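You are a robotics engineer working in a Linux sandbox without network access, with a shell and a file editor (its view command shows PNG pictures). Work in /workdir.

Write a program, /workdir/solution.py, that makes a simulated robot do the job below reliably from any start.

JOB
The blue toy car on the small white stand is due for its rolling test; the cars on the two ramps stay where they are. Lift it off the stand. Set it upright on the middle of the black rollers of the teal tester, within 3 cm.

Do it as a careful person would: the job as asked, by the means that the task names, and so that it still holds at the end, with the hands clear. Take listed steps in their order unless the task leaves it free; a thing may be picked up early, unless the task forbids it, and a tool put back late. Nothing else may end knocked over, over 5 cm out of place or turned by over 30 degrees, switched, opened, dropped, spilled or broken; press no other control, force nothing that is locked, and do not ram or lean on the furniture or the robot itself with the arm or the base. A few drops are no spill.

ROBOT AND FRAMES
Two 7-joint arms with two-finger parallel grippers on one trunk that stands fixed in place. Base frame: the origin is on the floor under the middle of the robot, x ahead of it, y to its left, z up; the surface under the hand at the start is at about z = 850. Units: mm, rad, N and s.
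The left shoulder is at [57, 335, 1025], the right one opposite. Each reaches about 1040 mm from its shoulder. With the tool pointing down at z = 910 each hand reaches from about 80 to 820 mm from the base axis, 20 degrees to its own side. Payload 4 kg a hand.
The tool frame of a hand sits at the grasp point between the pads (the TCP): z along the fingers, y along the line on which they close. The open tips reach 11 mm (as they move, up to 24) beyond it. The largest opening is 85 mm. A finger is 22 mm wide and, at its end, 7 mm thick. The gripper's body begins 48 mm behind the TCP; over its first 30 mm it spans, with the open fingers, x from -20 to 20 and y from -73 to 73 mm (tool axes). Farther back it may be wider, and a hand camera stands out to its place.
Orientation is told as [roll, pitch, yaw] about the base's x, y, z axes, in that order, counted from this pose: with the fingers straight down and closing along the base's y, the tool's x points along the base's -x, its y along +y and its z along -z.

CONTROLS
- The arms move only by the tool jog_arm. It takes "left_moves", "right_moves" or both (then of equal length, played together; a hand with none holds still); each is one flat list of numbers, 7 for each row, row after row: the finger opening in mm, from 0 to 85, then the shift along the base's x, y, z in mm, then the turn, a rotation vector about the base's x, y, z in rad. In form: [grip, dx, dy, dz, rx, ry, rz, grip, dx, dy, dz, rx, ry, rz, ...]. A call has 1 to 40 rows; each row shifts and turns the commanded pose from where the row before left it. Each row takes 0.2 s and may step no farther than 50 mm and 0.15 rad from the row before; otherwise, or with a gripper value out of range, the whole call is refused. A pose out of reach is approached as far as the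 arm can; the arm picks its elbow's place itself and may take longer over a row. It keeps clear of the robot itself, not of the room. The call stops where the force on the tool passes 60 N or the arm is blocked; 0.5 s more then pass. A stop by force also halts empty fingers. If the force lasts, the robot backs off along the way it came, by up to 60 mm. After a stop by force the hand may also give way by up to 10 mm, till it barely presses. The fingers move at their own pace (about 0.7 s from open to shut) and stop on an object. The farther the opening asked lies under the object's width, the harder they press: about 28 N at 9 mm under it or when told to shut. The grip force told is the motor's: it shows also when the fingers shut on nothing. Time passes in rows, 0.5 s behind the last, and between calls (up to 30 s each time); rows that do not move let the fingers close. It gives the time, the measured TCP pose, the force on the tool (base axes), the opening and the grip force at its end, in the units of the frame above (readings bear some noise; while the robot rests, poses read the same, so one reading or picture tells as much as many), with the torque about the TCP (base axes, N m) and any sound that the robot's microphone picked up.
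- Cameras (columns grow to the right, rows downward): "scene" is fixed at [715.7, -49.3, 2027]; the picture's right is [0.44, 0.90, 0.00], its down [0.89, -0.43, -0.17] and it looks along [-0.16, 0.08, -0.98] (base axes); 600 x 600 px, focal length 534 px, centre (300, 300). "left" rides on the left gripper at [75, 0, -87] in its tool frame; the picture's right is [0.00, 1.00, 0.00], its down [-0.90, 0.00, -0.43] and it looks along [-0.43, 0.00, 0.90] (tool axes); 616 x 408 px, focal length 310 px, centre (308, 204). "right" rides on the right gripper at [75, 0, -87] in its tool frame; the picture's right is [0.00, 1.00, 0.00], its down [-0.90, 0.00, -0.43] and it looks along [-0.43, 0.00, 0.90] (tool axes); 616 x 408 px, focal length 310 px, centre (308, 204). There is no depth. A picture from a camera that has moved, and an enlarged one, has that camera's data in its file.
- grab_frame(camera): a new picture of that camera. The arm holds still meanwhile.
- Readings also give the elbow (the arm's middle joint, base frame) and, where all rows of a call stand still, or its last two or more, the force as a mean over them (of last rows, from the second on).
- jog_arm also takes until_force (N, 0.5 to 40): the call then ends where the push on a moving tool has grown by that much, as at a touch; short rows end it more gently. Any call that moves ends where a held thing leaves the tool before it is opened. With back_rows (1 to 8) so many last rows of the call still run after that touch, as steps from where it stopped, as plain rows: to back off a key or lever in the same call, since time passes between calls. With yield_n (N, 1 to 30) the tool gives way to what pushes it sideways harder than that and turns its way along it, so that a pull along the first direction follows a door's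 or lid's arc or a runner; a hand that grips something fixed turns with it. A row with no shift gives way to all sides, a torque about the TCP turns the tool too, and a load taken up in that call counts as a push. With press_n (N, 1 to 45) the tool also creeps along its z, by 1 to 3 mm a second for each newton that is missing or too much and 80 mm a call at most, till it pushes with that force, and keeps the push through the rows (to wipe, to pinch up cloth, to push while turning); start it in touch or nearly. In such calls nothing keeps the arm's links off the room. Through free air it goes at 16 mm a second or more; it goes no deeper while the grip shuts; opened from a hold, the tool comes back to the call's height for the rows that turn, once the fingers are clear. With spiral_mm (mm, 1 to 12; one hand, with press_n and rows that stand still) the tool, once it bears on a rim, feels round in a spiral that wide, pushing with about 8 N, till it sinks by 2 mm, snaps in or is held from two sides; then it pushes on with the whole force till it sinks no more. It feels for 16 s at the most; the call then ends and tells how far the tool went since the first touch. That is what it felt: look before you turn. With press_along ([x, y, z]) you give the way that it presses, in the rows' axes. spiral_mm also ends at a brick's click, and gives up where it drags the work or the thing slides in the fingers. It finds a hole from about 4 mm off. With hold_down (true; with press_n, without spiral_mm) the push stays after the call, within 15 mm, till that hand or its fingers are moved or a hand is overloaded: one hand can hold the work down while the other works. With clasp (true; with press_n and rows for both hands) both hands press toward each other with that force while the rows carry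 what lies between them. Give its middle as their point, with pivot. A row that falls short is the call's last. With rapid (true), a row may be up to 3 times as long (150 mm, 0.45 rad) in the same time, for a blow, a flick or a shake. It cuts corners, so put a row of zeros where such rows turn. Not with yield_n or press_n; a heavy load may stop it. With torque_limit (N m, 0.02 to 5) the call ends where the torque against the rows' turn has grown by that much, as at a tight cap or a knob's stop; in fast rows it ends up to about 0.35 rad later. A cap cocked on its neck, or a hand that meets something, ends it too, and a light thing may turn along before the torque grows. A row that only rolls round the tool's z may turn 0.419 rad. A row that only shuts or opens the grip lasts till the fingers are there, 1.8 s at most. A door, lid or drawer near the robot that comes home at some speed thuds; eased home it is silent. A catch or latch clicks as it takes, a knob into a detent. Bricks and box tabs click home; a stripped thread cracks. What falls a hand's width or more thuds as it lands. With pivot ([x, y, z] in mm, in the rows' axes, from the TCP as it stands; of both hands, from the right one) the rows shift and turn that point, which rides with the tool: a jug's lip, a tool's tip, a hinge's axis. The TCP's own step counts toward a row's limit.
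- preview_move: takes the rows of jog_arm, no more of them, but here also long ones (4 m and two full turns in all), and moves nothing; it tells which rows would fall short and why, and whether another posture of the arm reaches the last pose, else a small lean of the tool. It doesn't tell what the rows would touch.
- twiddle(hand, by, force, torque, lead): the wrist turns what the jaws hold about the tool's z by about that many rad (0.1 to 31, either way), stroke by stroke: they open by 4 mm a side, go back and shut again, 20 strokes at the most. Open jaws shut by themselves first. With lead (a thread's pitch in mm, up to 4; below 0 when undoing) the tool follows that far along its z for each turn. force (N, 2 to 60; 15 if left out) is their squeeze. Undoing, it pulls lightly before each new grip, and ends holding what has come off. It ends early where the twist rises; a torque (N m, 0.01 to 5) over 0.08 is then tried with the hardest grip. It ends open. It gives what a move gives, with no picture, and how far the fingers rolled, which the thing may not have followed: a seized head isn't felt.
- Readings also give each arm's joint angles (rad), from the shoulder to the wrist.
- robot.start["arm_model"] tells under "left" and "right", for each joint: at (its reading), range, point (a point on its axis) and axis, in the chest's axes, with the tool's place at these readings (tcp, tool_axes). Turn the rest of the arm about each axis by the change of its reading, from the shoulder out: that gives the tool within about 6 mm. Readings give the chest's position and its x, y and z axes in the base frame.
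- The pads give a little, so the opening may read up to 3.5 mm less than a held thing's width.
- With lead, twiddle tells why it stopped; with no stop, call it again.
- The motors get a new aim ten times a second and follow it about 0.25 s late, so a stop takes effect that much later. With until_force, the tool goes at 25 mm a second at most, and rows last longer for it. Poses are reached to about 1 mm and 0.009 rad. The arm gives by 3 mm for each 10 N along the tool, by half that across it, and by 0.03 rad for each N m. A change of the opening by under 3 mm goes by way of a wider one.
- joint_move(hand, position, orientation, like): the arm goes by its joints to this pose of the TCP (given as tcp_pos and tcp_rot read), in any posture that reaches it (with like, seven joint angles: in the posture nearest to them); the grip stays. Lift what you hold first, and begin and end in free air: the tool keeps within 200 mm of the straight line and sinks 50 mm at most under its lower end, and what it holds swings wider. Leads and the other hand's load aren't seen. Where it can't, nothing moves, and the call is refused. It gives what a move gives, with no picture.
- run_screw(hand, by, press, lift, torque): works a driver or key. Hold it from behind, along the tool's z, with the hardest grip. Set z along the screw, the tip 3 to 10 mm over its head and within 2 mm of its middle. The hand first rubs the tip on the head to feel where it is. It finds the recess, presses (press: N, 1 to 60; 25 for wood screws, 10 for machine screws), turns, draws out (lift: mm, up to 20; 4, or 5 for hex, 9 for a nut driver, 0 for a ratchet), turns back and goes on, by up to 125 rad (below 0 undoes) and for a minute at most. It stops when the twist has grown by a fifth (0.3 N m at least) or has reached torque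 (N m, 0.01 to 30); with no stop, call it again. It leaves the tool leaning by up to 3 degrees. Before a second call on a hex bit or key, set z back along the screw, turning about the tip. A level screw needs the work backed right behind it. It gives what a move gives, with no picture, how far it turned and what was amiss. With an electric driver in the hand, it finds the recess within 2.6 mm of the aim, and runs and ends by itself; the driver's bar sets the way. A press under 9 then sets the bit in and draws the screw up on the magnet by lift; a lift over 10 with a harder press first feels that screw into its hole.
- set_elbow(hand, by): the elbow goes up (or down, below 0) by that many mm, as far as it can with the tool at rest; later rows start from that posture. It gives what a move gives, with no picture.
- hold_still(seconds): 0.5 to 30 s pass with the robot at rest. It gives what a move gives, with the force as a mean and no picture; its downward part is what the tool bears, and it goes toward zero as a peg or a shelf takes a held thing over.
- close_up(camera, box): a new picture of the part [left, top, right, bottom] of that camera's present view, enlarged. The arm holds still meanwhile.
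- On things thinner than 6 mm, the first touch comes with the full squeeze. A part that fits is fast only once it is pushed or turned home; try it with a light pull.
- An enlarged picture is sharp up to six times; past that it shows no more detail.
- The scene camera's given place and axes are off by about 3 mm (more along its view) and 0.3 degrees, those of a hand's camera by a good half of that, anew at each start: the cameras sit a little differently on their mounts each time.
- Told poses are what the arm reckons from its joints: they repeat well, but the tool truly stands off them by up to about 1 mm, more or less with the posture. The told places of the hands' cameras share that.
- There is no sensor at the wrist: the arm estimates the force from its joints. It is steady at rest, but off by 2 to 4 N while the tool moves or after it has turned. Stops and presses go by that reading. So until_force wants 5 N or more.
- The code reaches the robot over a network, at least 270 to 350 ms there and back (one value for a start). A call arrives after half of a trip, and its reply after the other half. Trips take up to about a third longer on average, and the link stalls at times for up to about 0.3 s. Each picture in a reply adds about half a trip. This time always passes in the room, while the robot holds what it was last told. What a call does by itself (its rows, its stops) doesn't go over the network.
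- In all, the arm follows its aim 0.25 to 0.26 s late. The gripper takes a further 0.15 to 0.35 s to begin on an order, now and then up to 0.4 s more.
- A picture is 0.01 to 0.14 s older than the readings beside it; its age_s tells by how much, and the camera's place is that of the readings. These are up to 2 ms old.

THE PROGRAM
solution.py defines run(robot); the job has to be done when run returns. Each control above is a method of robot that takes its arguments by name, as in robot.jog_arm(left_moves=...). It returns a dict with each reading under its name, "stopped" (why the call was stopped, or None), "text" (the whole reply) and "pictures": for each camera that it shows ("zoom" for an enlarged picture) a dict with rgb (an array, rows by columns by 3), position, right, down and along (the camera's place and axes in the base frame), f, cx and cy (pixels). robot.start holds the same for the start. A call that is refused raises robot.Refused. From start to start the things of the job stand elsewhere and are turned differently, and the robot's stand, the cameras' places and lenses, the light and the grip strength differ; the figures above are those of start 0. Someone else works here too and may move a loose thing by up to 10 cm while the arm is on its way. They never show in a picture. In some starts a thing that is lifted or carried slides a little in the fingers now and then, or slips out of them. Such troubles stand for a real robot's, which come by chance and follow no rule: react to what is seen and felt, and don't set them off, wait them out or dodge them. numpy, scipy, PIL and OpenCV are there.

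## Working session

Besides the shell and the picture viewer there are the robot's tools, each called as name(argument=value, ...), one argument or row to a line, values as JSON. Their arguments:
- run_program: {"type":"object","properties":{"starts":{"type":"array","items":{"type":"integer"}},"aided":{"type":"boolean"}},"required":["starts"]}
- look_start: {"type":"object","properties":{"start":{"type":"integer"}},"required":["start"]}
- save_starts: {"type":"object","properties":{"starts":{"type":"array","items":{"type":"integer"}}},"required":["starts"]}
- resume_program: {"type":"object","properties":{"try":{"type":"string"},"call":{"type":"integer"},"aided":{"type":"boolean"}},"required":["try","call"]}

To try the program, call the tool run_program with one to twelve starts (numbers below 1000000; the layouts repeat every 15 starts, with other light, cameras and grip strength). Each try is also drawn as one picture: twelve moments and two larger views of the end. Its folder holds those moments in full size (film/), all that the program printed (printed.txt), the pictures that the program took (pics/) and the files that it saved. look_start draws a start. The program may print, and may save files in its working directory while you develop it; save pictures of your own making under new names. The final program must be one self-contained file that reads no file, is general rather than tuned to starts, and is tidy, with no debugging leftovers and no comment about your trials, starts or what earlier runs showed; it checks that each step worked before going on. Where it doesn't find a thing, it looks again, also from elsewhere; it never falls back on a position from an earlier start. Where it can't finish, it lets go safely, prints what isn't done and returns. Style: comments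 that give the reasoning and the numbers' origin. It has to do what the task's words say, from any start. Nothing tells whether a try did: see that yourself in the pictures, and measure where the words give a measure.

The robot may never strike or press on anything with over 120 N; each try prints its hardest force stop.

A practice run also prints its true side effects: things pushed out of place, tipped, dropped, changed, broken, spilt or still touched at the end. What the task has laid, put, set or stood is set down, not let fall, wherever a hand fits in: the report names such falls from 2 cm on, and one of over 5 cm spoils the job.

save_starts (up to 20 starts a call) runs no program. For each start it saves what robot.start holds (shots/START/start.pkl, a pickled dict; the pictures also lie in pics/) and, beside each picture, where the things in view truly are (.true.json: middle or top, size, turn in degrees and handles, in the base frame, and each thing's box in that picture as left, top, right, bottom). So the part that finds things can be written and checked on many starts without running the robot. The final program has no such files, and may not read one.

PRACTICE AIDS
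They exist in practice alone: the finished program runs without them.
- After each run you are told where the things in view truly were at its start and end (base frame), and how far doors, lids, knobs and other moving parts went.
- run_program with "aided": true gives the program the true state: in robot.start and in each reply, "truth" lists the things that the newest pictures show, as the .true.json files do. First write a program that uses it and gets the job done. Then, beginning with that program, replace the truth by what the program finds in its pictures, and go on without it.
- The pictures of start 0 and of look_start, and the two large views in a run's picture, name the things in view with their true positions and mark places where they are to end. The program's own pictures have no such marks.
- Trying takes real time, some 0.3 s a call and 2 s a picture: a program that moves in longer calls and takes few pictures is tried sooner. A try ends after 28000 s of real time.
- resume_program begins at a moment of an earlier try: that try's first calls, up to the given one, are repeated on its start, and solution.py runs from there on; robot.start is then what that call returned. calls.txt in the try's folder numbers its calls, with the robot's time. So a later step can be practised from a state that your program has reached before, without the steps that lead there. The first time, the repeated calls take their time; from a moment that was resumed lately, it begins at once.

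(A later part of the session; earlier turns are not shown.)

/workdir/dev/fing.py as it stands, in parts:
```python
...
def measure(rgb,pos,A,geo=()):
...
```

run_program(
  starts=[4,5,8,20,21,22],
  aided=true,
)

```text
start 4: the program ran to its end; ended at 37 s after 23 calls; force stops 0; side effects: none; picture: runs/004_start4/film.png
truly, at the start (base frame, mm): toy car middle [637.0, 192.0, 915.0], turned -35.0 degrees; tester rollers top [835.0, -115.0, 899.0], turned -90.0 degrees; front right wheel middle [579.0, 173.0, 897.0], turned to 0.0 degrees (shut 0.0, open 360.0); bonnet screw middle [618.0, 165.0, 923.0], turned -35.0 degrees; car roof middle [647.0, 206.0, 941.0], turned -35.0 degrees; roof screw middle [651.0, 212.0, 942.0], turned -35.0 degrees; car roof middle [451.0, 14.0, 853.0], turned -80.0 degrees; rear right wheel middle [636.0, 255.0, 897.0], turned to 0.0 degrees (shut 0.0, open 360.0); front left wheel middle [639.0, 131.0, 897.0], turned to 0.0 degrees (shut 0.0, open 360.0); rear left wheel middle [696.0, 213.0, 897.0], turned to 0.0 degrees (shut 0.0, open 360.0); spare screw middle [580.0, -238.0, 859.0], turned -55.0 degrees; spare screw middle [589.0, -225.0, 858.0], turned -70.0 degrees; parts tray middle [582.0, -250.0, 862.0], turned -92.0 degrees; spare screw middle [580.0, -256.0, 858.0], turned -130.0 degrees; spare screw middle [594.0, -238.0, 858.0], turned 15.0 degrees; cordless screwdriver middle [685.0, -265.0, 975.0], turned -90.0 degrees
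truly, at the end (base frame, mm): toy car middle [835.0, -116.0, 934.0], turned -90.0 degrees; bonnet screw middle [802.0, -116.0, 942.0], turned -90.0 degrees; car roof middle [852.0, -116.0, 961.0], turned -90.0 degrees; roof screw middle [859.0, -116.0, 961.0], turned -90.0 degrees; front right wheel middle [786.0, -79.0, 916.0], turned to -0.3 degrees (shut 0.0, open 360.0); front left wheel middle [786.0, -153.0, 916.0], turned to 0.3 degrees (shut 0.0, open 360.0); cordless screwdriver middle [685.0, -265.0, 975.0], turned -90.0 degrees; first test roller middle [772.0, -115.0, 894.0], turned to 0.1 degrees (shut 0.0, open 360.0); second test roller middle [799.0, -115.0, 894.0], turned to -0.1 degrees (shut 0.0, open 360.0); stop button middle [669.0, -145.0, 887.0], slid to -0.0 (shut 0.0, open 3.0); start button middle [669.0, -85.0, 887.0], slid to -0.0 (shut 0.0, open 3.0); rear right wheel middle [886.0, -79.0, 916.0], turned to -1.7 degrees (shut 0.0, open 360.0); third test roller middle [872.0, -115.0, 894.0], turned to -0.0 degrees (shut 0.0, open 360.0); fourth test roller middle [899.0, -115.0, 894.0], turned to 0.0 degrees (shut 0.0, open 360.0); spare screw middle [594.0, -238.0, 858.0], turned 15.0 degrees; spare screw middle [580.0, -238.0, 859.0], turned -55.0 degrees
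truly, parts that move: front right wheel turns from 0 (shut) to 360 (open) degrees: 0 at the start, -0.4 to 0 on the way, -0.3 at the end; rear right wheel turns from 0 (shut) to 360 (open) degrees: 0 at the start, -1.7 to 0 on the way, -1.7 at the end; front left wheel turns from 0 (shut) to 360 (open) degrees: 0 at the start, -0.2 to 0.3 on the way, 0.3 at the end; rear left wheel turns from 0 (shut) to 360 (open) degrees: 0 at the start, -0.2 to 0.2 on the way, 0.2 at the end; stop button slides from 0 (shut) to 3 (open) mm: -0 at the start, -0 to -0 on the way, -0 at the end; start button slides from 0 (shut) to 3 (open) mm: -0 at the start, -0 to -0 on the way, -0 at the end; first test roller turns from 0 (shut) to 360 (open) degrees: 0 at the start, 0 to 0.1 on the way, 0.1 at the end; second test roller turns from 0 (shut) to 360 (open) degrees: 0 at the start, -0.1 to 0 on the way, -0.1 at the end
.......................................................................................................................................................................................................................................................................................................................................................................................................................................................................................................................................................................................................................................................................................................................................................................................................................................................................................................................................................................................................................................................................................................................................................................................................................................................................................................................................................................................................................................................................................................................................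............................................................................................................................................................................................................................................................................................................................................................................................................................................................................................................................................................................................................................................................................................................................................................................................................................................................................................................................................................................................................................................................

start 5: the program ran to its end; ended at 32 s after 23 calls; force stops 0; side effects: none; picture: runs/004_start5/film.png
truly, at the start (base frame, mm): toy car middle [587.0, 142.0, 915.0], turned -35.0 degrees; tester rollers top [785.0, -165.0, 899.0], turned -90.0 degrees; front right wheel middle [529.0, 123.0, 897.0], turned to 0.0 degrees (shut 0.0, open 360.0); bonnet screw middle [568.0, 115.0, 923.0], turned -35.0 degrees; car roof middle [597.0, 156.0, 941.0], turned -35.0 degrees; rear right wheel middle [586.0, 205.0, 897.0], turned to 0.0 degrees (shut 0.0, open 360.0); front left wheel middle [589.0, 81.0, 897.0], turned to 0.0 degrees (shut 0.0, open 360.0); car roof middle [528.0, -36.0, 853.0], turned -80.0 degrees; cordless screwdriver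 middle [635.0, -315.0, 975.0], turned -90.0 degrees; start button middle [619.0, -135.0, 887.0], slid to -0.0 (shut 0.0, open 3.0); spare screw middle [539.0, -275.0, 858.0], turned -70.0 degrees; spare screw middle [530.0, -288.0, 859.0], turned -55.0 degrees; rear left wheel middle [646.0, 163.0, 897.0], turned to 0.0 degrees (shut 0.0, open 360.0); stop button middle [619.0, -195.0, 887.0], slid to -0.0 (shut 0.0, open 3.0); parts tray middle [532.0, -300.0, 862.0], turned -92.0 degrees; spare screw middle [544.0, -288.0, 858.0], turned 15.0 degrees
truly, at the end (base frame, mm): toy car middle [785.0, -165.0, 934.0], turned -90.0 degrees; bonnet screw middle [752.0, -164.0, 942.0], turned -90.0 degrees; car roof middle [803.0, -165.0, 961.0], turned -90.0 degrees; roof screw middle [809.0, -165.0, 961.0], turned -90.0 degrees; front left wheel middle [736.0, -201.0, 916.0], turned to 35.1 degrees (shut 0.0, open 360.0); front right wheel middle [736.0, -127.0, 916.0], turned to 0.3 degrees (shut 0.0, open 360.0); cordless screwdriver middle [635.0, -315.0, 975.0], turned -90.0 degrees; first test roller middle [722.0, -165.0, 894.0], turned to -0.0 degrees (shut 0.0, open 360.0); second test roller middle [749.0, -165.0, 894.0], turned to 0.0 degrees (shut 0.0, open 360.0); stop button middle [619.0, -195.0, 887.0], slid to -0.0 (shut 0.0, open 3.0); rear right wheel middle [836.0, -128.0, 916.0], turned to 14.3 degrees (shut 0.0, open 360.0); third test roller middle [822.0, -165.0, 894.0], turned to -0.0 degrees (shut 0.0, open 360.0); fourth test roller middle [849.0, -165.0, 894.0], turned to 0.0 degrees (shut 0.0, open 360.0); spare screw middle [544.0, -288.0, 858.0], turned 15.0 degrees; spare screw middle [530.0, -288.0, 859.0], turned -55.0 degrees; parts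 tray middle [532.0, -300.0, 862.0], turned -92.0 degrees
truly, parts that move: front right wheel turns from 0 (shut) to 360 (open) degrees: 0 at the start, -18.1 to 0.3 on the way, 0.3 at the end; rear right wheel turns from 0 (shut) to 360 (open) degrees: 0 at the start, -1 to 14.3 on the way, 14.3 at the end; front left wheel turns from 0 (shut) to 360 (open) degrees: 0 at the start, 0 to 35.1 on the way, 35.1 at the end; start button slides from 0 (shut) to 3 (open) mm: -0 at the start, -0 to -0 on the way, -0 at the end; rear left wheel turns from 0 (shut) to 360 (open) degrees: 0 at the start, -0.8 to 16.2 on the way, 16.2 at the end; stop button slides from 0 (shut) to 3 (open) mm: -0 at the start, -0 to -0 on the way, -0 at the end; first test roller turns from 0 (shut) to 360 (open) degrees: 0 at the start, 0 to 0 on the way, -0 at the end; second test roller turns from 0 (shut) to 360 (open) degrees: 0 at the start, 0 to 0 on the way, 0 at the end
..................................................................................................................................................................................................................................................................................................................................................................................................................................................................................................................................................................................................................................................................................................................................................................................................................................................................................................................................................................................................................................................................................................................................................................................................................................................................................................................................................................................................................................................................................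.................................................................................................................................................................................................................................................................................................................................................................................................................................................................................................................................................................................................................................................................................................................................................................................................................................................................................................................................................................................................................................................................................................................

start 8: the program ran to its end; ended at 35 s after 23 calls; force stops 0; side effects: none; picture: runs/004_start8/film.png
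truly, at the start (base frame, mm): toy car middle [637.0, 92.0, 915.0], turned -35.0 degrees; tester rollers top [835.0, -215.0, 899.0], turned -90.0 degrees; front right wheel middle [579.0, 73.0, 897.0], turned to 0.0 degrees (shut 0.0, open 360.0); car roof middle [647.0, 106.0, 941.0], turned -35.0 degrees; roof screw middle [651.0, 112.0, 942.0], turned -35.0 degrees; bonnet screw middle [618.0, 65.0, 923.0], turned -35.0 degrees; rear right wheel middle [636.0, 155.0, 897.0], turned to 0.0 degrees (shut 0.0, open 360.0); front left wheel middle [639.0, 31.0, 897.0], turned to 0.0 degrees (shut 0.0, open 360.0); rear left wheel middle [696.0, 113.0, 897.0], turned to 0.0 degrees (shut 0.0, open 360.0); direction switch middle [665.0, -365.0, 1039.0], slid to -5.0 (shut -5.0, open 5.0); car roof middle [675.0, -86.0, 853.0], turned -80.0 degrees
truly, at the end (base frame, mm): toy car middle [835.0, -216.0, 934.0], turned -90.0 degrees; bonnet screw middle [802.0, -216.0, 942.0], turned -90.0 degrees; car roof middle [853.0, -216.0, 961.0], turned -90.0 degrees; roof screw middle [859.0, -217.0, 961.0], turned -90.0 degrees; direction switch middle [665.0, -365.0, 1039.0], slid to -5.0 (shut -5.0, open 5.0); front right wheel middle [787.0, -179.0, 916.0], turned to -34.1 degrees (shut 0.0, open 360.0); front left wheel middle [786.0, -253.0, 916.0], turned to 27.4 degrees (shut 0.0, open 360.0); cordless screwdriver middle [685.0, -365.0, 975.0], turned -90.0 degrees; first test roller middle [772.0, -215.0, 894.0], turned to -0.0 degrees (shut 0.0, open 360.0); second test roller middle [799.0, -215.0, 894.0], turned to 0.0 degrees (shut 0.0, open 360.0); stop button middle [669.0, -245.0, 887.0], slid to -0.0 (shut 0.0, open 3.0); start button middle [669.0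, -185.0, 887.0], slid to -0.0 (shut 0.0, open 3.0); rear right wheel middle [887.0, -180.0, 916.0], turned to 19.3 degrees (shut 0.0, open 360.0); third test roller middle [872.0, -215.0, 894.0], turned to -0.0 degrees (shut 0.0, open 360.0); fourth test roller middle [899.0, -215.0, 894.0], turned to 0.0 degrees (shut 0.0, open 360.0); car roof middle [675.0, -86.0, 853.0], turned -80.0 degrees
truly, parts that move: front right wheel turns from 0 (shut) to 360 (open) degrees: 0 at the start, -60.1 to 0 on the way, -34.1 at the end; rear right wheel turns from 0 (shut) to 360 (open) degrees: 0 at the start, 0 to 19.3 on the way, 19.3 at the end; front left wheel turns from 0 (shut) to 360 (open) degrees: 0 at the start, 0 to 27.4 on the way, 27.4 at the end; rear left wheel turns from 0 (shut) to 360 (open) degrees: 0 at the start, 0 to 17.8 on the way, 17.8 at the end; direction switch slides from -5 (shut) to 5 (open) mm: -5 at the start, -5 to -5 on the way, -5 at the end; front left wheel turns from 0 (shut) to 360 (open) degrees: 0.1 at the start, 0.1 to 0.1 on the way, 0.1 at the end; front left wheel turns from 0 (shut) to 360 (open) degrees: 0.1 at the start, 0.1 to 0.1 on the way, 0.1 at the end; first test roller turns from 0 (shut) to 360 (open) degrees: 0 at the start, 0 to 0 on the way, -0 at the end
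................................................................................................................................................................................................................................................................................................................................................................................................................................................................................................................................................................................................................................................................................................................................................................................................................................................................................................................................................................................................................................................................................................................................................................................................................................................................................................................................................................................................................................................................................................................................................................................................................................................................................................................................................................................................................................................................................................................................................................................................................................................................................................................................................................................................................................................................................................................................................................................................................................................................................................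...................................................................................................

start 20: the program ran to its end; ended at 34 s after 23 calls; force stops 0; side effects: none; picture: runs/004_start20/film.png
truly, at the start (base frame, mm): toy car middle [587.0, 142.0, 915.0], turned -35.0 degrees; tester rollers top [785.0, -165.0, 899.0], turned -90.0 degrees; direction switch middle [615.0, -315.0, 1039.0], slid to -5.0 (shut -5.0, open 5.0); cordless screwdriver middle [635.0, -315.0, 975.0], turned -90.0 degrees; spare screw middle [520.0, -276.0, 858.0], turned 10.0 degrees; spare screw middle [530.0, -288.0, 859.0], turned -55.0 degrees; spare screw middle [539.0, -275.0, 858.0], turned -70.0 degrees; parts tray middle [532.0, -300.0, 862.0], turned -92.0 degrees; spare screw middle [530.0, -306.0, 858.0], turned -130.0 degrees; spare screw middle [544.0, -288.0, 858.0], turned 15.0 degrees; stop button middle [619.0, -195.0, 887.0], slid to -0.0 (shut 0.0, open 3.0); start button middle [619.0, -135.0, 887.0], slid to -0.0 (shut 0.0, open 3.0); car roof middle [528.0, -36.0, 853.0], turned -80.0 degrees; front right wheel middle [529.0, 123.0, 897.0], turned to 0.0 degrees (shut 0.0, open 360.0); bonnet screw middle [568.0, 115.0, 923.0], turned -35.0 degrees; car roof middle [597.0, 156.0, 941.0], turned -35.0 degrees
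truly, at the end (base frame, mm): toy car middle [785.0, -165.0, 934.0], turned -90.0 degrees; tester rollers top [785.0, -165.0, 899.0], turned -90.0 degrees; bonnet screw middle [752.0, -165.0, 942.0], turned -90.0 degrees; car roof middle [803.0, -165.0, 961.0], turned -90.0 degrees; roof screw middle [809.0, -165.0, 961.0], turned -90.0 degrees; direction switch middle [615.0, -315.0, 1039.0], slid to -5.0 (shut -5.0, open 5.0); front right wheel middle [736.0, -128.0, 916.0], turned to -0.3 degrees (shut 0.0, open 360.0); front left wheel middle [736.0, -202.0, 916.0], turned to 0.1 degrees (shut 0.0, open 360.0); first test roller middle [722.0, -165.0, 894.0], turned to 0.0 degrees (shut 0.0, open 360.0); cordless screwdriver middle [635.0, -315.0, 975.0], turned -90.0 degrees; second test roller middle [749.0, -165.0, 894.0], turned to 0.0 degrees (shut 0.0, open 360.0); start button middle [619.0, -135.0, 887.0], slid to -0.0 (shut 0.0, open 3.0); stop button middle [619.0, -195.0, 887.0], slid to -0.0 (shut 0.0, open 3.0); rear right wheel middle [836.0, -128.0, 916.0], turned to -1.1 degrees (shut 0.0, open 360.0); third test roller middle [822.0, -165.0, 894.0], turned to -0.0 degrees (shut 0.0, open 360.0); fourth test roller middle [849.0, -165.0, 894.0], turned to 0.1 degrees (shut 0.0, open 360.0)
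truly, parts that move: direction switch slides from -5 (shut) to 5 (open) mm: -5 at the start, -5 to -5 on the way, -5 at the end; stop button slides from 0 (shut) to 3 (open) mm: -0 at the start, -0 to -0 on the way, -0 at the end; start button slides from 0 (shut) to 3 (open) mm: -0 at the start, -0 to -0 on the way, -0 at the end; front right wheel turns from 0 (shut) to 360 (open) degrees: 0 at the start, -1 to 0 on the way, -0.3 at the end; first test roller turns from 0 (shut) to 360 (open) degrees: 0 at the start, 0 to 0 on the way, 0 at the end; second test roller turns from 0 (shut) to 360 (open) degrees: 0 at the start, 0 to 0 on the way, 0 at the end; third test roller turns from 0 (shut) to 360 (open) degrees: 0 at the start, 0 to 0 on the way, -0 at the end; fourth test roller turns from 0 (shut) to 360 (open) degrees: 0 at the start, 0 to 0.1 on the way, 0.1 at the end
...............................................................................................................................................................................................................................................................................................................................................................................................................................................................................................................................................................................................................................................................................................................................................................................................................................................................................................................................................................................................................................................................................................................................................................................................................................................................................................................................................................................................................................................................................................................................................................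....................................................................................................................................................................................................................................................................................................................................................................................................................................................................................................................................................................................................................................................................................................................................................................................................................................................................................................................................................................................................................................

start 21: the program ran to its end; ended at 34 s after 23 calls; force stops 0; side effects: none; picture: runs/004_start21/film.png
truly, at the start (base frame, mm): toy car middle [587.0, 142.0, 915.0], turned -35.0 degrees; tester rollers top [785.0, -165.0, 899.0], turned -90.0 degrees; car roof middle [597.0, 156.0, 941.0], turned -35.0 degrees; roof screw middle [601.0, 162.0, 942.0], turned -35.0 degrees; bonnet screw middle [568.0, 115.0, 923.0], turned -35.0 degrees; front right wheel middle [529.0, 123.0, 897.0], turned to 0.0 degrees (shut 0.0, open 360.0); rear right wheel middle [586.0, 205.0, 897.0], turned to 0.0 degrees (shut 0.0, open 360.0); front left wheel middle [589.0, 81.0, 897.0], turned to 0.0 degrees (shut 0.0, open 360.0); rear left wheel middle [646.0, 163.0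, 897.0], turned to 0.0 degrees (shut 0.0, open 360.0); car roof middle [425.0, -35.0, 853.0], turned -80.0 degrees; direction switch middle [616.0, -315.0, 1039.0], slid to -5.0 (shut -5.0, open 5.0); cordless screwdriver middle [635.0, -315.0, 975.0], turned -90.0 degrees; start button middle [619.0, -135.0, 887.0], slid to -0.0 (shut 0.0, open 3.0); stop button middle [619.0, -195.0, 887.0], slid to -0.0 (shut 0.0, open 3.0); spare screw middle [539.0, -275.0, 858.0], turned -70.0 degrees; spare screw middle [530.0, -288.0, 859.0], turned -55.0 degrees
truly, at the end (base frame, mm): toy car middle [785.0, -167.0, 934.0], turned -90.0 degrees; tester rollers top [785.0, -165.0, 899.0], turned -90.0 degrees; bonnet screw middle [752.0, -167.0, 942.0], turned -90.0 degrees; car roof middle [802.0, -167.0, 961.0], turned -90.0 degrees; roof screw middle [809.0, -167.0, 961.0], turned -90.0 degrees; direction switch middle [616.0, -315.0, 1039.0], slid to -5.0 (shut -5.0, open 5.0); front right wheel middle [736.0, -130.0, 916.0], turned to 5.0 degrees (shut 0.0, open 360.0); front left wheel middle [736.0, -204.0, 916.0], turned to 7.4 degrees (shut 0.0, open 360.0); cordless screwdriver middle [635.0, -315.0, 975.0], turned -90.0 degrees; first test roller middle [722.0, -165.0, 894.0], turned to -0.0 degrees (shut 0.0, open 360.0); second test roller middle [749.0, -165.0, 894.0], turned to -0.0 degrees (shut 0.0, open 360.0); start button middle [619.0, -135.0, 887.0], slid to -0.0 (shut 0.0, open 3.0); stop button middle [619.0, -195.0, 887.0], slid to -0.0 (shut 0.0, open 3.0); rear right wheel middle [836.0, -130.0, 916.0], turned to 3.7 degrees (shut 0.0, open 360.0); third test roller middle [822.0, -165.0, 894.0], turned to -0.0 degrees (shut 0.0, open 360.0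); fourth test roller middle [849.0, -165.0, 894.0], turned to -0.0 degrees (shut 0.0, open 360.0)
truly, parts that move: front right wheel turns from 0 (shut) to 360 (open) degrees: 0 at the start, 0 to 5 on the way, 5 at the end; rear right wheel turns from 0 (shut) to 360 (open) degrees: 0 at the start, -0.6 to 3.7 on the way, 3.7 at the end; front left wheel turns from 0 (shut) to 360 (open) degrees: 0 at the start, 0 to 7.4 on the way, 7.4 at the end; rear left wheel turns from 0 (shut) to 360 (open) degrees: 0 at the start, 0 to 3.9 on the way, 3.9 at the end; direction switch slides from -5 (shut) to 5 (open) mm: -5 at the start, -5 to -5 on the way, -5 at the end; start button slides from 0 (shut) to 3 (open) mm: -0 at the start, -0 to -0 on the way, -0 at the end; stop button slides from 0 (shut) to 3 (open) mm: -0 at the start, -0 to -0 on the way, -0 at the end; first test roller turns from 0 (shut) to 360 (open) degrees: 0 at the start, 0 to 0 on the way, -0 at the end
...........................................................................................................................................................................................................................................................................................................................................................................................................................................................................................................................................................................................................................................................................................................................................................................................................................................................................................................................................................................................................................................................................................................................................................................................................................................................................................................................................................................................................................................................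........................................................................................................................................................................................................................................................................................................................................................................................................................................................................................................................................................................................................................................................................................................................................................................................................................................................................................................................................................................................................................................................................................................................................

start 22: the program ran to its end; ended at 34 s after 23 calls; force stops 0; side effects: none; picture: runs/004_start22/film.png
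truly, at the start (base frame, mm): toy car middle [637.0, 192.0, 915.0], turned -35.0 degrees; tester rollers top [835.0, -115.0, 899.0], turned -90.0 degrees; direction switch middle [665.0, -265.0, 1039.0], slid to -5.0 (shut -5.0, open 5.0); spare screw middle [570.0, -226.0, 858.0], turned 10.0 degrees; cordless screwdriver middle [685.0, -265.0, 975.0], turned -90.0 degrees; spare screw middle [580.0, -238.0, 859.0], turned -55.0 degrees; spare screw middle [589.0, -225.0, 858.0], turned -70.0 degrees; parts tray middle [582.0, -250.0, 862.0], turned -92.0 degrees; spare screw middle [580.0, -256.0, 858.0], turned -130.0 degrees; spare screw middle [594.0, -238.0, 858.0], turned 15.0 degrees; car roof middle [610.0, -67.0, 853.0], turned -80.0 degrees; stop button middle [669.0, -145.0, 887.0], slid to -0.0 (shut 0.0, open 3.0); start button middle [669.0, -85.0, 887.0], slid to -0.0 (shut 0.0, open 3.0); spare wheel middle [608.0, -365.0, 860.0], turned -82.0 degrees; front right wheel middle [579.0, 173.0, 897.0], turned to 0.0 degrees (shut 0.0, open 360.0); bonnet screw middle [618.0, 165.0, 923.0], turned -35.0 degrees
truly, at the end (base frame, mm): toy car middle [835.0, -116.0, 934.0], turned -90.0 degrees; tester rollers top [835.0, -115.0, 899.0], turned -90.0 degrees; bonnet screw middle [802.0, -116.0, 942.0], turned -90.0 degrees; car roof middle [852.0, -116.0, 961.0], turned -90.0 degrees; roof screw middle [859.0, -116.0, 961.0], turned -90.0 degrees; front right wheel middle [786.0, -79.0, 916.0], turned to -0.1 degrees (shut 0.0, open 360.0); front left wheel middle [786.0, -153.0, 916.0], turned to 1.4 degrees (shut 0.0, open 360.0); cordless screwdriver middle [685.0, -265.0, 975.0], turned -90.0 degrees; first test roller middle [772.0, -115.0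, 894.0], turned to -0.0 degrees (shut 0.0, open 360.0); second test roller middle [799.0, -115.0, 894.0], turned to -0.0 degrees (shut 0.0, open 360.0); stop button middle [669.0, -145.0, 887.0], slid to -0.0 (shut 0.0, open 3.0); start button middle [669.0, -85.0, 887.0], slid to -0.0 (shut 0.0, open 3.0); rear right wheel middle [886.0, -79.0, 916.0], turned to 0.5 degrees (shut 0.0, open 360.0); third test roller middle [872.0, -115.0, 894.0], turned to -0.0 degrees (shut 0.0, open 360.0); fourth test roller middle [899.0, -115.0, 894.0], turned to -0.0 degrees (shut 0.0, open 360.0); car roof middle [610.0, -67.0, 853.0], turned -80.0 degrees
truly, parts that move: direction switch slides from -5 (shut) to 5 (open) mm: -5 at the start, -5 to -5 on the way, -5 at the end; stop button slides from 0 (shut) to 3 (open) mm: -0 at the start, -0 to -0 on the way, -0 at the end; start button slides from 0 (shut) to 3 (open) mm: -0 at the start, -0 to -0 on the way, -0 at the end; front right wheel turns from 0 (shut) to 360 (open) degrees: 0 at the start, -0.1 to 0 on the way, -0.1 at the end; first test roller turns from 0 (shut) to 360 (open) degrees: 0 at the start, 0 to 0 on the way, -0 at the end; second test roller turns from 0 (shut) to 360 (open) degrees: 0 at the start, 0 to 0 on the way, -0 at the end; third test roller turns from 0 (shut) to 360 (open) degrees: 0 at the start, 0 to 0 on the way, -0 at the end; fourth test roller turns from 0 (shut) to 360 (open) degrees: 0 at the start, 0 to 0 on the way, -0 at the end
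................................................................................................................................................................................................................................................................................................................................................................................................................................................................................................................................................................................................................................................................................................................................................................................................................................................................................................................................................................................................................................................................................................................................................................................................................................................................................................................................................................................................................................................................................................................................................................................................................................................................................................................................................................................................................................................................................................................................................................................................................................................................................................................................................................................................................................................................................................................................................................................................................................................................................................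...................................................................................................
```

```bash
cd /workdir; python3 -c "
import pickle,glob,numpy as np
for f in sorted(glob.glob('runs/004*/explore.pkl')):
    o=pickle.load(open(f,'rb')); print(f)
    for r in o[4:9]:
        s=r['state']; t=[(t['centre'],t['yaw'],t['tilt']) for t in r['truth'] if t['name']=='toy car'][0]
        print('  ',r['tag'],(np.array(t[0])-s['right_tcp_pos']).round(1),t[1:],s['right_contact_force'],s['right_grip_width'],s['right_grip_force'],(s['stopped'] or '')[:17],s['right_tcp_pos'][2])
"
```

```text
runs/004_start20/explore.pkl
   down [-0.2  0.2  5.5] (-35.0, 0) [-1.2, 1.9, -0.3] 85.1 0.0  909.5
   shut [-0.2  0.6  4.9] (-35.0, 0) [-1.0, 2.2, -0.5] 81.3 38.7  910.1
   lift [0.2 0.4 4.6] (-35.0, 0) [-0.3, 1.7, -2.5] 81.3 38.4  959.4
   over [-0.3  0.8  3.8] (-90.0, 0) [-1.5, 2.6, -1.0] 81.3 38.1  955.2
   set [0.1 1.3 4.6] (-90.0, 0) [0.5, -0.2, 1.4] 81.3 38.5 stopped in row 7  929.4
runs/004_start21/explore.pkl
   down [1.  0.7 5.5] (-35.0, 0) [2.3, 2.1, 0.2] 85.3 0.1  909.5
   shut [1.  0.6 5.1] (-35.0, 0) [1.7, 1.1, 0.8] 81.4 30.3  909.9
   lift [0.7 1.1 5.2] (-35.0, 0) [-0.5, 0.2, -1.6] 81.4 30.6  959.8
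   over [ 1.5 -0.1  4.6] (-90.0, 0) [1.4, 2.0, -0.5] 81.4 30.9  954.4
   set [ 1.6 -0.3  4.4] (-90.0, 0) [-1.2, -1.6, 0.9] 81.4 30.6 stopped in row 7  929.6
runs/004_start22/explore.pkl
   down [1.  0.6 5. ] (-35.0, 0) [0.5, 0.2, -1.2] 85.2 0.2  910.0
   shut [0.8 0.7 4.5] (-35.0, 0) [0.1, -0.3, 0.2] 81.3 35.4  910.5
   lift [1.1 1.  3.7] (-35.0, 0) [0.6, 0.1, -2.7] 81.3 35.9  960.3
   over [ 0.7 -1.4  3.7] (-90.0, 0) [-1.0, -1.3, -3.5] 81.3 35.9  955.3
   set [1.2 0.2 4.3] (-90.0, 0) [0.2, -0.9, -0.1] 81.3 35.2 stopped in row 7  929.7
runs/004_start4/explore.pkl
   down [ 1.  -0.1  5.2] (-35.0, 0) [-1.7, -1.3, 1.7] 85.1 0.0  909.8
   shut [ 1.1 -0.2  4.6] (-35.0, 0) [-1.5, -1.8, 4.5] 81.2 42.2  910.4
   lift [ 0.9 -0.6  4.4] (-35.0, 0) [-1.7, -2.2, -1.7] 81.2 42.4  959.6
   over [ 0.4 -0.8  4.6] (-90.0, 0) [-2.8, -1.1, -0.2] 81.2 42.8  956.4
   set [ 0.9 -0.7  4.5] (-90.0, 0) [-1.1, -1.0, 2.4] 81.2 41.9  929.5
runs/004_start5/explore.pkl
   down [ 1.  -0.3  5.6] (-35.0, 0) [-0.6, 1.7, 1.0] 85.2 0.1  909.4
   shut [-0.3  1.   5.3] (-34.0, 0) [-1.4, 1.2, 1.0] 81.3 20.6  909.7
   lift [0.  0.7 4.7] (-34.0, 0) [-0.1, 1.8, -1.3] 81.3 21.2  959.3
   over [ 5.4  0.8 -7.2] (-90.0, 5) [0.6, 1.3, -2.5] 80.1 17.7  954.2
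   set [ 5.3  0.2 -7.2] (-90.0, 0) [-0.9, -1.7, 0.1] 80.1 17.5 stopped in row 5  943.2
runs/004_start8/explore.pkl
   down [1. 0. 5.] (-35.0, 0) [-0.2, 0.4, 1.5] 85.2 0.1  910.0
   shut [1.  0.  4.9] (-35.0, 0) [-0.1, 0.9, 1.0] 81.1 22.8  910.1
   lift [ 2.9  1.6 -2.2] (-35.0, 2) [0.4, 2.0, -1.1] 80.4 21.1  960.2
   over [ 6.4 -1.6 -6.1] (-90.0, 3) [0.6, 4.0, -2.4] 79.9 19.5  954.1
   set [ 5.9 -1.6 -7.7] (-90.0, 0) [-1.7, 0.0, -0.3] 79.7 19.0 stopped in row 5  943.7
```

```bash
cd /workdir; cat > dev/data.py <<'EOF'
import sys,glob; sys.path.insert(0,'dev')
from fing import *
POS=np.array([75,0,-87.2]);AX=np.array([[0,1,0],[-.90255,0,-.43056],[-.43056,0,.90255]])
def hsv(rgb):
    im=cv2.GaussianBlur(rgb.astype(np.float32),(0,0),0.7); mx=im.max(2);mn=im.min(2)
    m=(mn>0.68*mx)&(mx<250); m&=mx>0.6*np.percentile(mx[m],95); w=np.median(im[m],0)
    return cv2.cvtColor(im/w,cv2.COLOR_RGB2HSV)
def load():
    V=[]
    for ri,f in enumerate(['runs/003_start2/explore.pkl']+sorted(glob.glob('runs/004*/explore.pkl'))):
        o=[r for r in pickle.load(open(f,'rb')) if 'tag' in r]
        for h in('left','right'):
            rs=[r for r in o if h in r['pictures']]
            if not rs: continue
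            mx=np.max([r['pictures'][h]['rgb'] for r in rs if r['state'][h+'_grip_width']>84.5],0)
            d,s,res=measure(mx,POS,AX)
            for r in rs:
                c=dict(r['pictures'][h]); A=np.array([c['right'],c['down'],c['along']]); c['A']=A
                c['p']=c['position']+A.T@AX@d; c['tag']=r['tag']; c['run']=ri; c['cam']=(ri,h); c['d']=d;c['res']=res
                t=[t for t in r['truth'] if t['name']=='toy car' and t['centre'][1]<400]
                c['car']=(np.array(t[0]['centre']),t[0]['yaw']+90,t[0]['tilt']) if t else None
                V.append(c)
    return V
def P(c,X):
    q=(np.asarray(X,float)-c['p'])@c['A'].T; return q[...,:2]/q[...,2:]*c['f']+[c['cx']-.5,c['cy']-.5]
EOF
cat > dev/t.py <<'EOF'
import sys; sys.path.insert(0,'dev')
from data import *
from PIL import Image
V=load(); pickle.dump(V,open('dev/V.pkl','wb'))
for k,v in {c['cam']:c for c in V}.items(): print(k,v['d'].round(2),v['res'].round(1))
rows=[]
for run in(4,6,1):
  row=[]
  for tag in('tester','hover','over'):
    c=[c for c in V if c['run']==run and c['tag']==tag][0]; H,S,Vv=cv2.split(hsv(c['rgb'])); im=c['rgb'].copy()
    for m,col in(((H>200)&(H<225)&(S>.4)&(Vv>.2),(255,0,255)),((H>32)&(H<70)&(S>.28)&(Vv>.3),(255,0,0)),(((H>335)|(H<12))&(S>.4)&(Vv>.2),(0,255,0)),((H>170)&(H<200)&(S>.22)&(Vv>.2),(255,255,0))):
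        cv2.drawContours(im,cv2.findContours(m.astype(np.uint8),cv2.RETR_LIST,cv2.CHAIN_APPROX_NONE)[0],-1,col,1)
    row.append(im)
  rows.append(np.hstack(row))
Image.fromarray(np.vstack(rows)).save('dev/a.png')
EOF
python3 dev/t.py
```

```text
(0, 'left') [-0.6   0.68  3.42] [-0.7  0.3 -0.2 -0.3 -0.5  0.5 -0.2 -0.3]
(0, 'right') [ 0.52  0.06 -1.75] [-0.2  0.5 -0.1 -0.2 -0.2  0.4 -0.2 -0.1]
(1, 'right') [-0.38  1.1   2.48] [-0.6  0.5  0.  -0.2 -0.7  0.3  0.  -0.3]
(2, 'right') [-1.45  1.28  2.78] [-0.7  0.4 -0.2 -0.3 -0.7  0.4 -0.2 -0.5]
(3, 'right') [ 1.32 -1.56 -0.  ] [ 0.   0.8 -0.2 -0.3 -0.4  0.5 -0.2 -0.2]
(4, 'right') [0.81 0.77 2.03] [-0.5  0.4 -0.1 -0.3  0.2  0.8 -0.3 -0.6]
(5, 'right') [ 0.94 -0.32  1.83] [-0.4  0.7 -0.1 -0.4 -0.7  0.3 -0.1 -0.2]
(6, 'right') [-0.82 -1.04  1.2 ] [-0.5  0.5 -0.1 -0.5 -0.9  0.2 -0.1 -0.4]
```

View /workdir/dev/a.png

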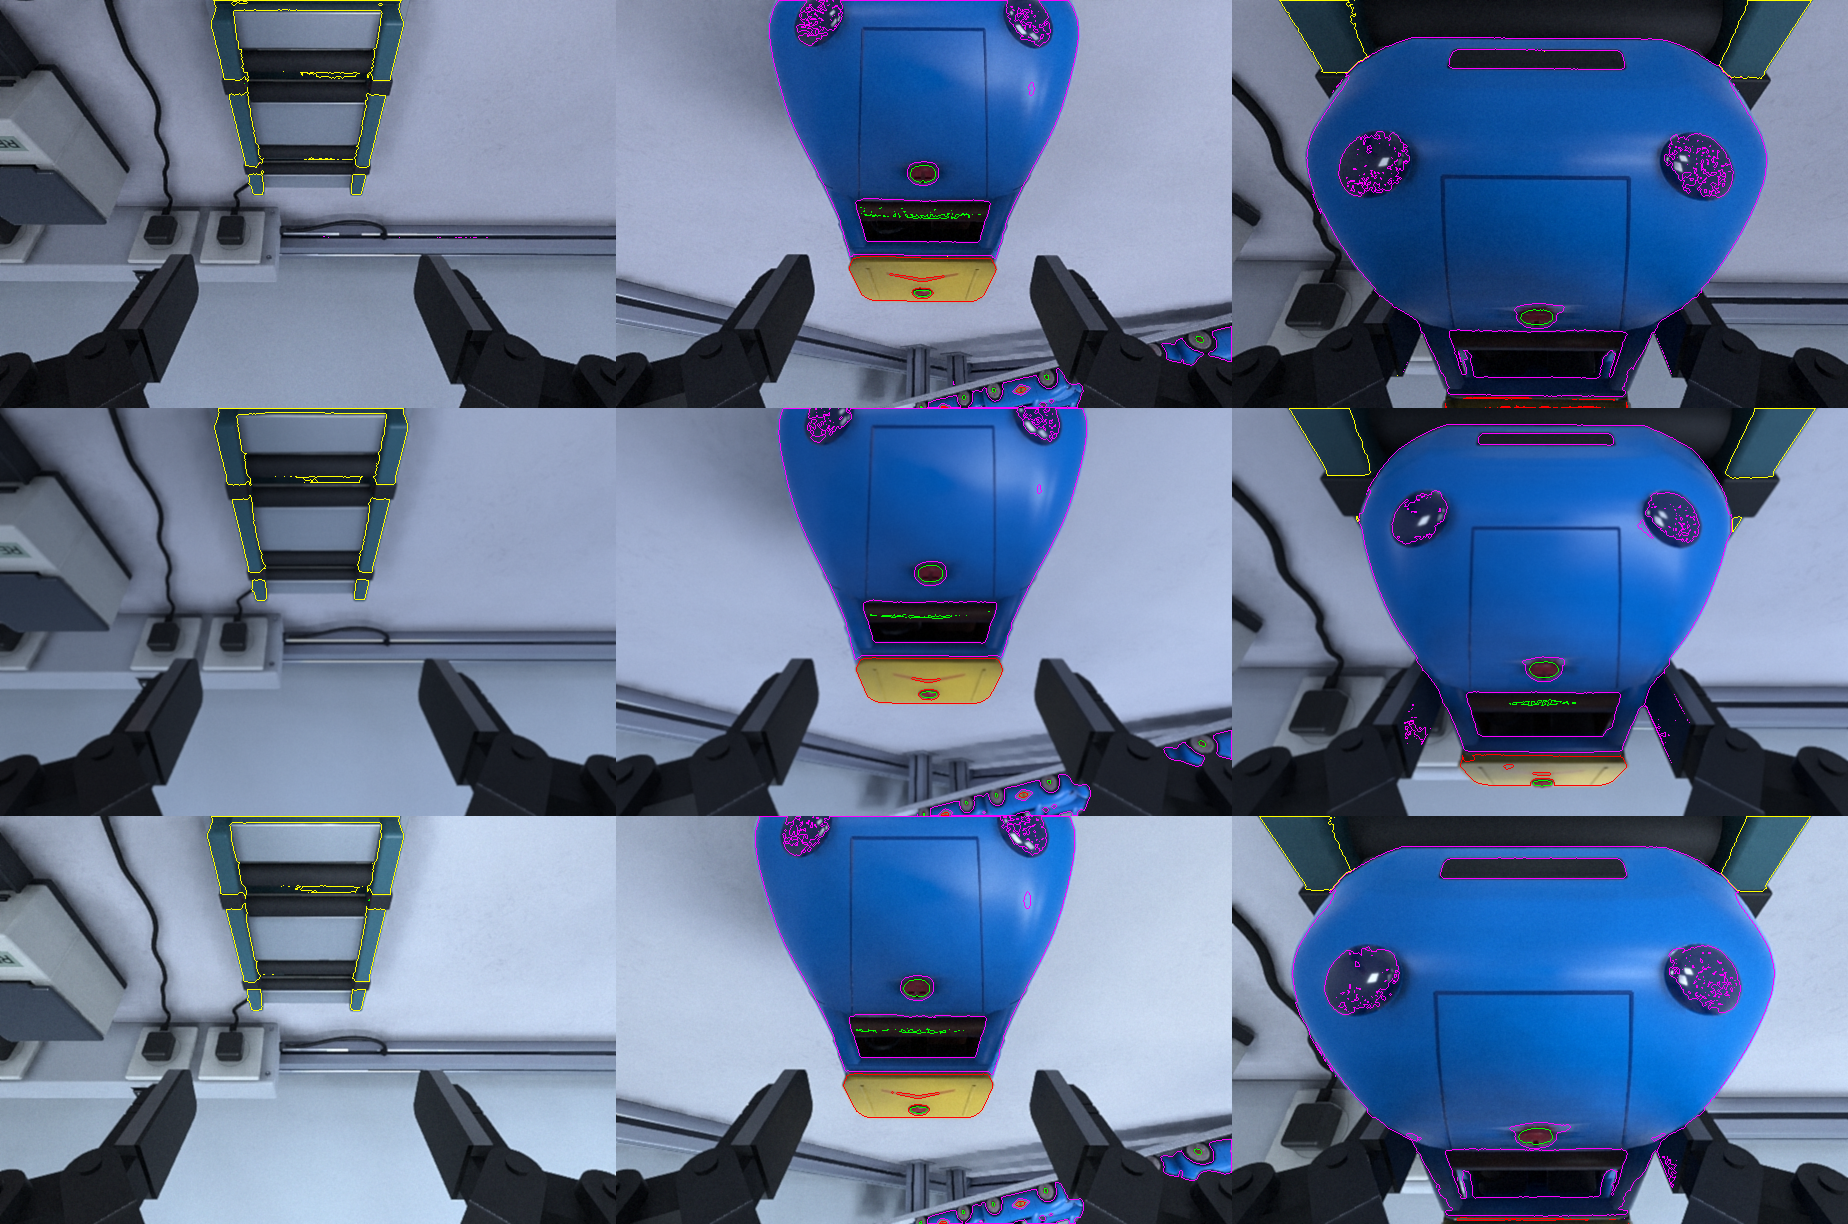

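```bash
cd /workdir; cat > dev/fitmodel.py <<'EOF'
import sys; sys.path.insert(0,'dev')
from data import *
from PIL import Image
V=pickle.load(open('dev/V.pkl','rb'))
an=np.arange(48)*np.pi/24; D=np.c_[np.cos(an),np.sin(an)]
def blob(m,seed=None):
    m=cv2.morphologyEx(m.astype(np.uint8),cv2.MORPH_OPEN,np.ones((3,3)))
    n,l=cv2.connectedComponents(cv2.dilate(m,np.ones((5,5)))); l=l*m
    cnt=np.bincount(l[seed>0].ravel(),minlength=n); cnt[0]=0
    return (l==cnt.argmax())&(m>0)
def sup(m):
    p=cv2.findNonZero(m.astype(np.uint8))
    if p is None or len(p)<60: return np.zeros(48),np.zeros(48,bool)
    h=cv2.convexHull(p)[:,0]; s=h@D.T; q=h[s.argmax(0)]
    return s.max(0)+.3,(q.min(1)>2)&(q[:,0]<m.shape[1]-3)&(q[:,1]<m.shape[0]-3)
def ring(xf,xr,w,zf,zr,rx,ry):
    t=np.linspace(0,np.pi/2,7); out=[]
    for x,z,s in((xf,zf,-1),(xr,zr,1)):
        for sy in(1,-1): out.append(np.c_[x-s*rx*(1-np.cos(t)),sy*(w-ry*(1-np.sin(t))),np.full(7,z)])
    return np.vstack(out)
M0=np.array([[-75,75,38,-22,-22,15,15],[-77,77,41,-8,-8,20,20],[-74,75,39,1,3,20,20],[-62,66,30,7,9,15,15],[-5,40,28.5,27,27,6,6],[-4.5,39.5,28,30,30,6,6]],float)
S0=np.array([-33,12,24,31.5])
obs=[]
z=pickle.load(open('runs/002_start2/explore.pkl','rb'))[0]['pictures']['zoom']; z.update(A=np.array([z['right'],z['down'],z['along']]),p=z['position'],tag='z',cam='z',run=0,car=(np.array([587,142,915.]),55,0))
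for c in V+[z]:
    if c['tag'] in('tester',) or c['car'] is None: continue
    R=Rot.from_euler('z',c['car'][1],degrees=True)
    X=np.vstack([ring(*r) for r in M0]); seed=np.zeros(c['rgb'].shape[:2],np.uint8); cv2.fillConvexPoly(seed,cv2.convexHull(P(c,R.apply(X)+c['car'][0]).astype(np.int32)),1)
    H,S,Vv=cv2.split(hsv(c['rgb'])); b=(H>200)&(H<222)&(S>.45)&(Vv>.25); y=(H>32)&(H<70)&(S>.28)&(Vv>.25); r=((H>335)|(H<12))&(S>.4)&(Vv>.2)
    pm=blob(b|y,seed); rm=blob(y&pm,seed); n,l,st,ce=cv2.connectedComponentsWithStats(cv2.morphologyEx(r.astype(np.uint8),cv2.MORPH_CLOSE,np.ones((3,3))))
    ce=st[:,:2]+(st[:,2:4]-1)/2; ce=ce[1:][st[1:,4]>15]
    u=P(c,R.apply([[S0[0],0,S0[1]],[S0[2],0,S0[3]]])+c['car'][0]); dd=np.linalg.norm(u[:,None]-ce,axis=2) if len(ce) else np.full((2,1),99.)
    c.update(R=R,paint=sup(pm),roof=sup(rm),scr=ce[dd.argmin(1)] if len(ce) else u,sok=(dd.min(1)<16)&(u[:,1]<395)); obs.append(c)
cams=list({c['cam'] for c in obs}); free=[c for c in obs if c['tag'] not in('','car','hover','z')]
def unpack(x):
    return x[:42].reshape(6,7),x[42:46],x[46:46+6*len(cams)].reshape(-1,6),x[46+6*len(cams):].reshape(-1,6)
for c in obs: c['k']=[i for i,f in enumerate(free) if f is c]; c['j']=cams.index(c['cam']); c['Rm']=c['R'].as_matrix()
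def rv(w): return cv2.Rodrigues(np.radians(w))[0]
def res(x,draw=False):
    M,Sx,C,F=unpack(x); X=np.vstack([ring(*r) for r in M]+[[[Sx[0],0,Sx[1]],[Sx[2],0,Sx[3]]]]); out=[]
    for c in obs:
        f=F[c['k'][0]] if c['k'] else np.array([.3,.2,-.4,0,0,0]); e=C[c['j']]
        W=X@(c['Rm']@rv(f[3:])).T+c['car'][0]+f[:3]
        q=((W-c['p'])@c['A'].T-[0,25,120])@rv(e[3:]).T+[0,25,120]+e[:3]; u=q[:,:2]/q[:,2:]*c['f']+[c['cx']-.5,c['cy']-.5]; k=q[:,2].mean()/c['f']
        r=np.r_[((u[:-2]@D.T).max(0)-c['paint'][0])*c['paint'][1],((u[112:-2]@D.T).max(0)-c['roof'][0])*c['roof'][1],((u[-2:]-c['scr'])*c['sok'][:,None]).ravel()*2]*k
        out.append(r*(2 if c['cam']==(0,'left') or c['cam']=='z' else .6 if c['k'] else 1)); c['u']=u; c['r']=r
    w=np.array([[.1,.1,.1,3,3,3] if k=='z' else [6,3,2,8,8,8] for k in cams])
    return np.r_[np.concatenate(out),(M-M0).ravel()*.08,(C*w).ravel()*.4,(F*[.3,.3,.3,.3,.1,.3]).ravel()]
x0=np.r_[M0.ravel(),S0,np.zeros(6*len(cams)+6*len(free))]
r=opt.least_squares(res,x0,loss='soft_l1',f_scale=.4,max_nfev=30)
M,Sx,C,F=unpack(r.x); res(r.x); np.set_printoptions(suppress=True)
print(M.round(1),Sx.round(1))
for k,c in zip(cams,C): print(k,c.round(2))
print([(c['tag'],round(float(np.abs(c['r'][c['r']!=0]).mean()),2)) for c in obs[:30]])
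ims=[]
for c in [obs[i] for i in(0,3,6,9,10,13)]:
    im=c['rgb'].copy()
    for u in(c['u'][:-2],c['u'][112:-2]): cv2.polylines(im,[cv2.convexHull((u*16).astype(np.int32))],True,(255,0,0),1,cv2.LINE_AA,4)
    ims.append(im[:,100:530])
Image.fromarray(np.vstack([np.hstack(ims[:3]),np.hstack(ims[3:])])).save('dev/a.png')
EOF
time python3 dev/fitmodel.py
```

```text
[[-80.2  81.3  38.  -23.3 -22.9  16.1  23.6]
 [-80.1  80.2  41.1  -6.8  -1.3  19.   20.9]
 [-76.6  79.2  39.1   0.1   5.1  17.8  18.8]
 [-64.7  47.   30.9   8.3  24.5  13.   16. ]
 [ -3.9  36.7  28.1  26.6  24.2  10.2   6.5]
 [ -5.4  39.7  28.2  28.7  29.2  15.4   5.7]] [-32.6  11.8  23.8  30.8]
(0, 'right') [ 0.02 -1.69 -1.44 -0.24 -0.11 -0.08]
(2, 'right') [-0.31 -0.02 -1.27 -0.14 -0.09 -0.06]
(3, 'right') [ 0.58 -0.61 -1.73 -0.07 -0.2  -0.12]
(0, 'left') [ 0.36 -0.23 -2.78 -0.58  0.12  0.14]
(5, 'right') [-1.6  -0.14 -0.92 -0.11 -0.15 -0.  ]
(6, 'right') [ 0.64 -0.26 -0.78 -0.01 -0.1   0.01]
(1, 'right') [-0.05  0.06 -3.1   0.5  -0.07  0.07]
(4, 'right') [ 1.39  0.11 -1.67 -0.04  0.05  0.32]
z [ -2.24   3.55 -11.52   0.52   0.37   0.08]
[('', 0.53), ('', 0.31), ('', 0.43), ('', 0.42), ('', 0.56), ('', 19.3), ('', 0.57), ('', 0.56), ('', 0.32), ('', 0.49), ('', 0.26), ('', 0.29), ('', 0.26), ('down', 0.26), ('shut', 0.88), ('lift', 2.35), ('over', 0.73), ('set', 0.34), ('open', 0.3), ('up', 0.27), ('up', 0.46), ('car', 0.23), ('hover', 0.22), ('down', 0.61), ('shut', 0.52), ('lift', 1.53), ('over', 4.71), ('set', 2.14), ('up', 0.22), ('end', 0.5)]
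real	1m34.285s
user	1m42.428s
sys	0m0.955s
```

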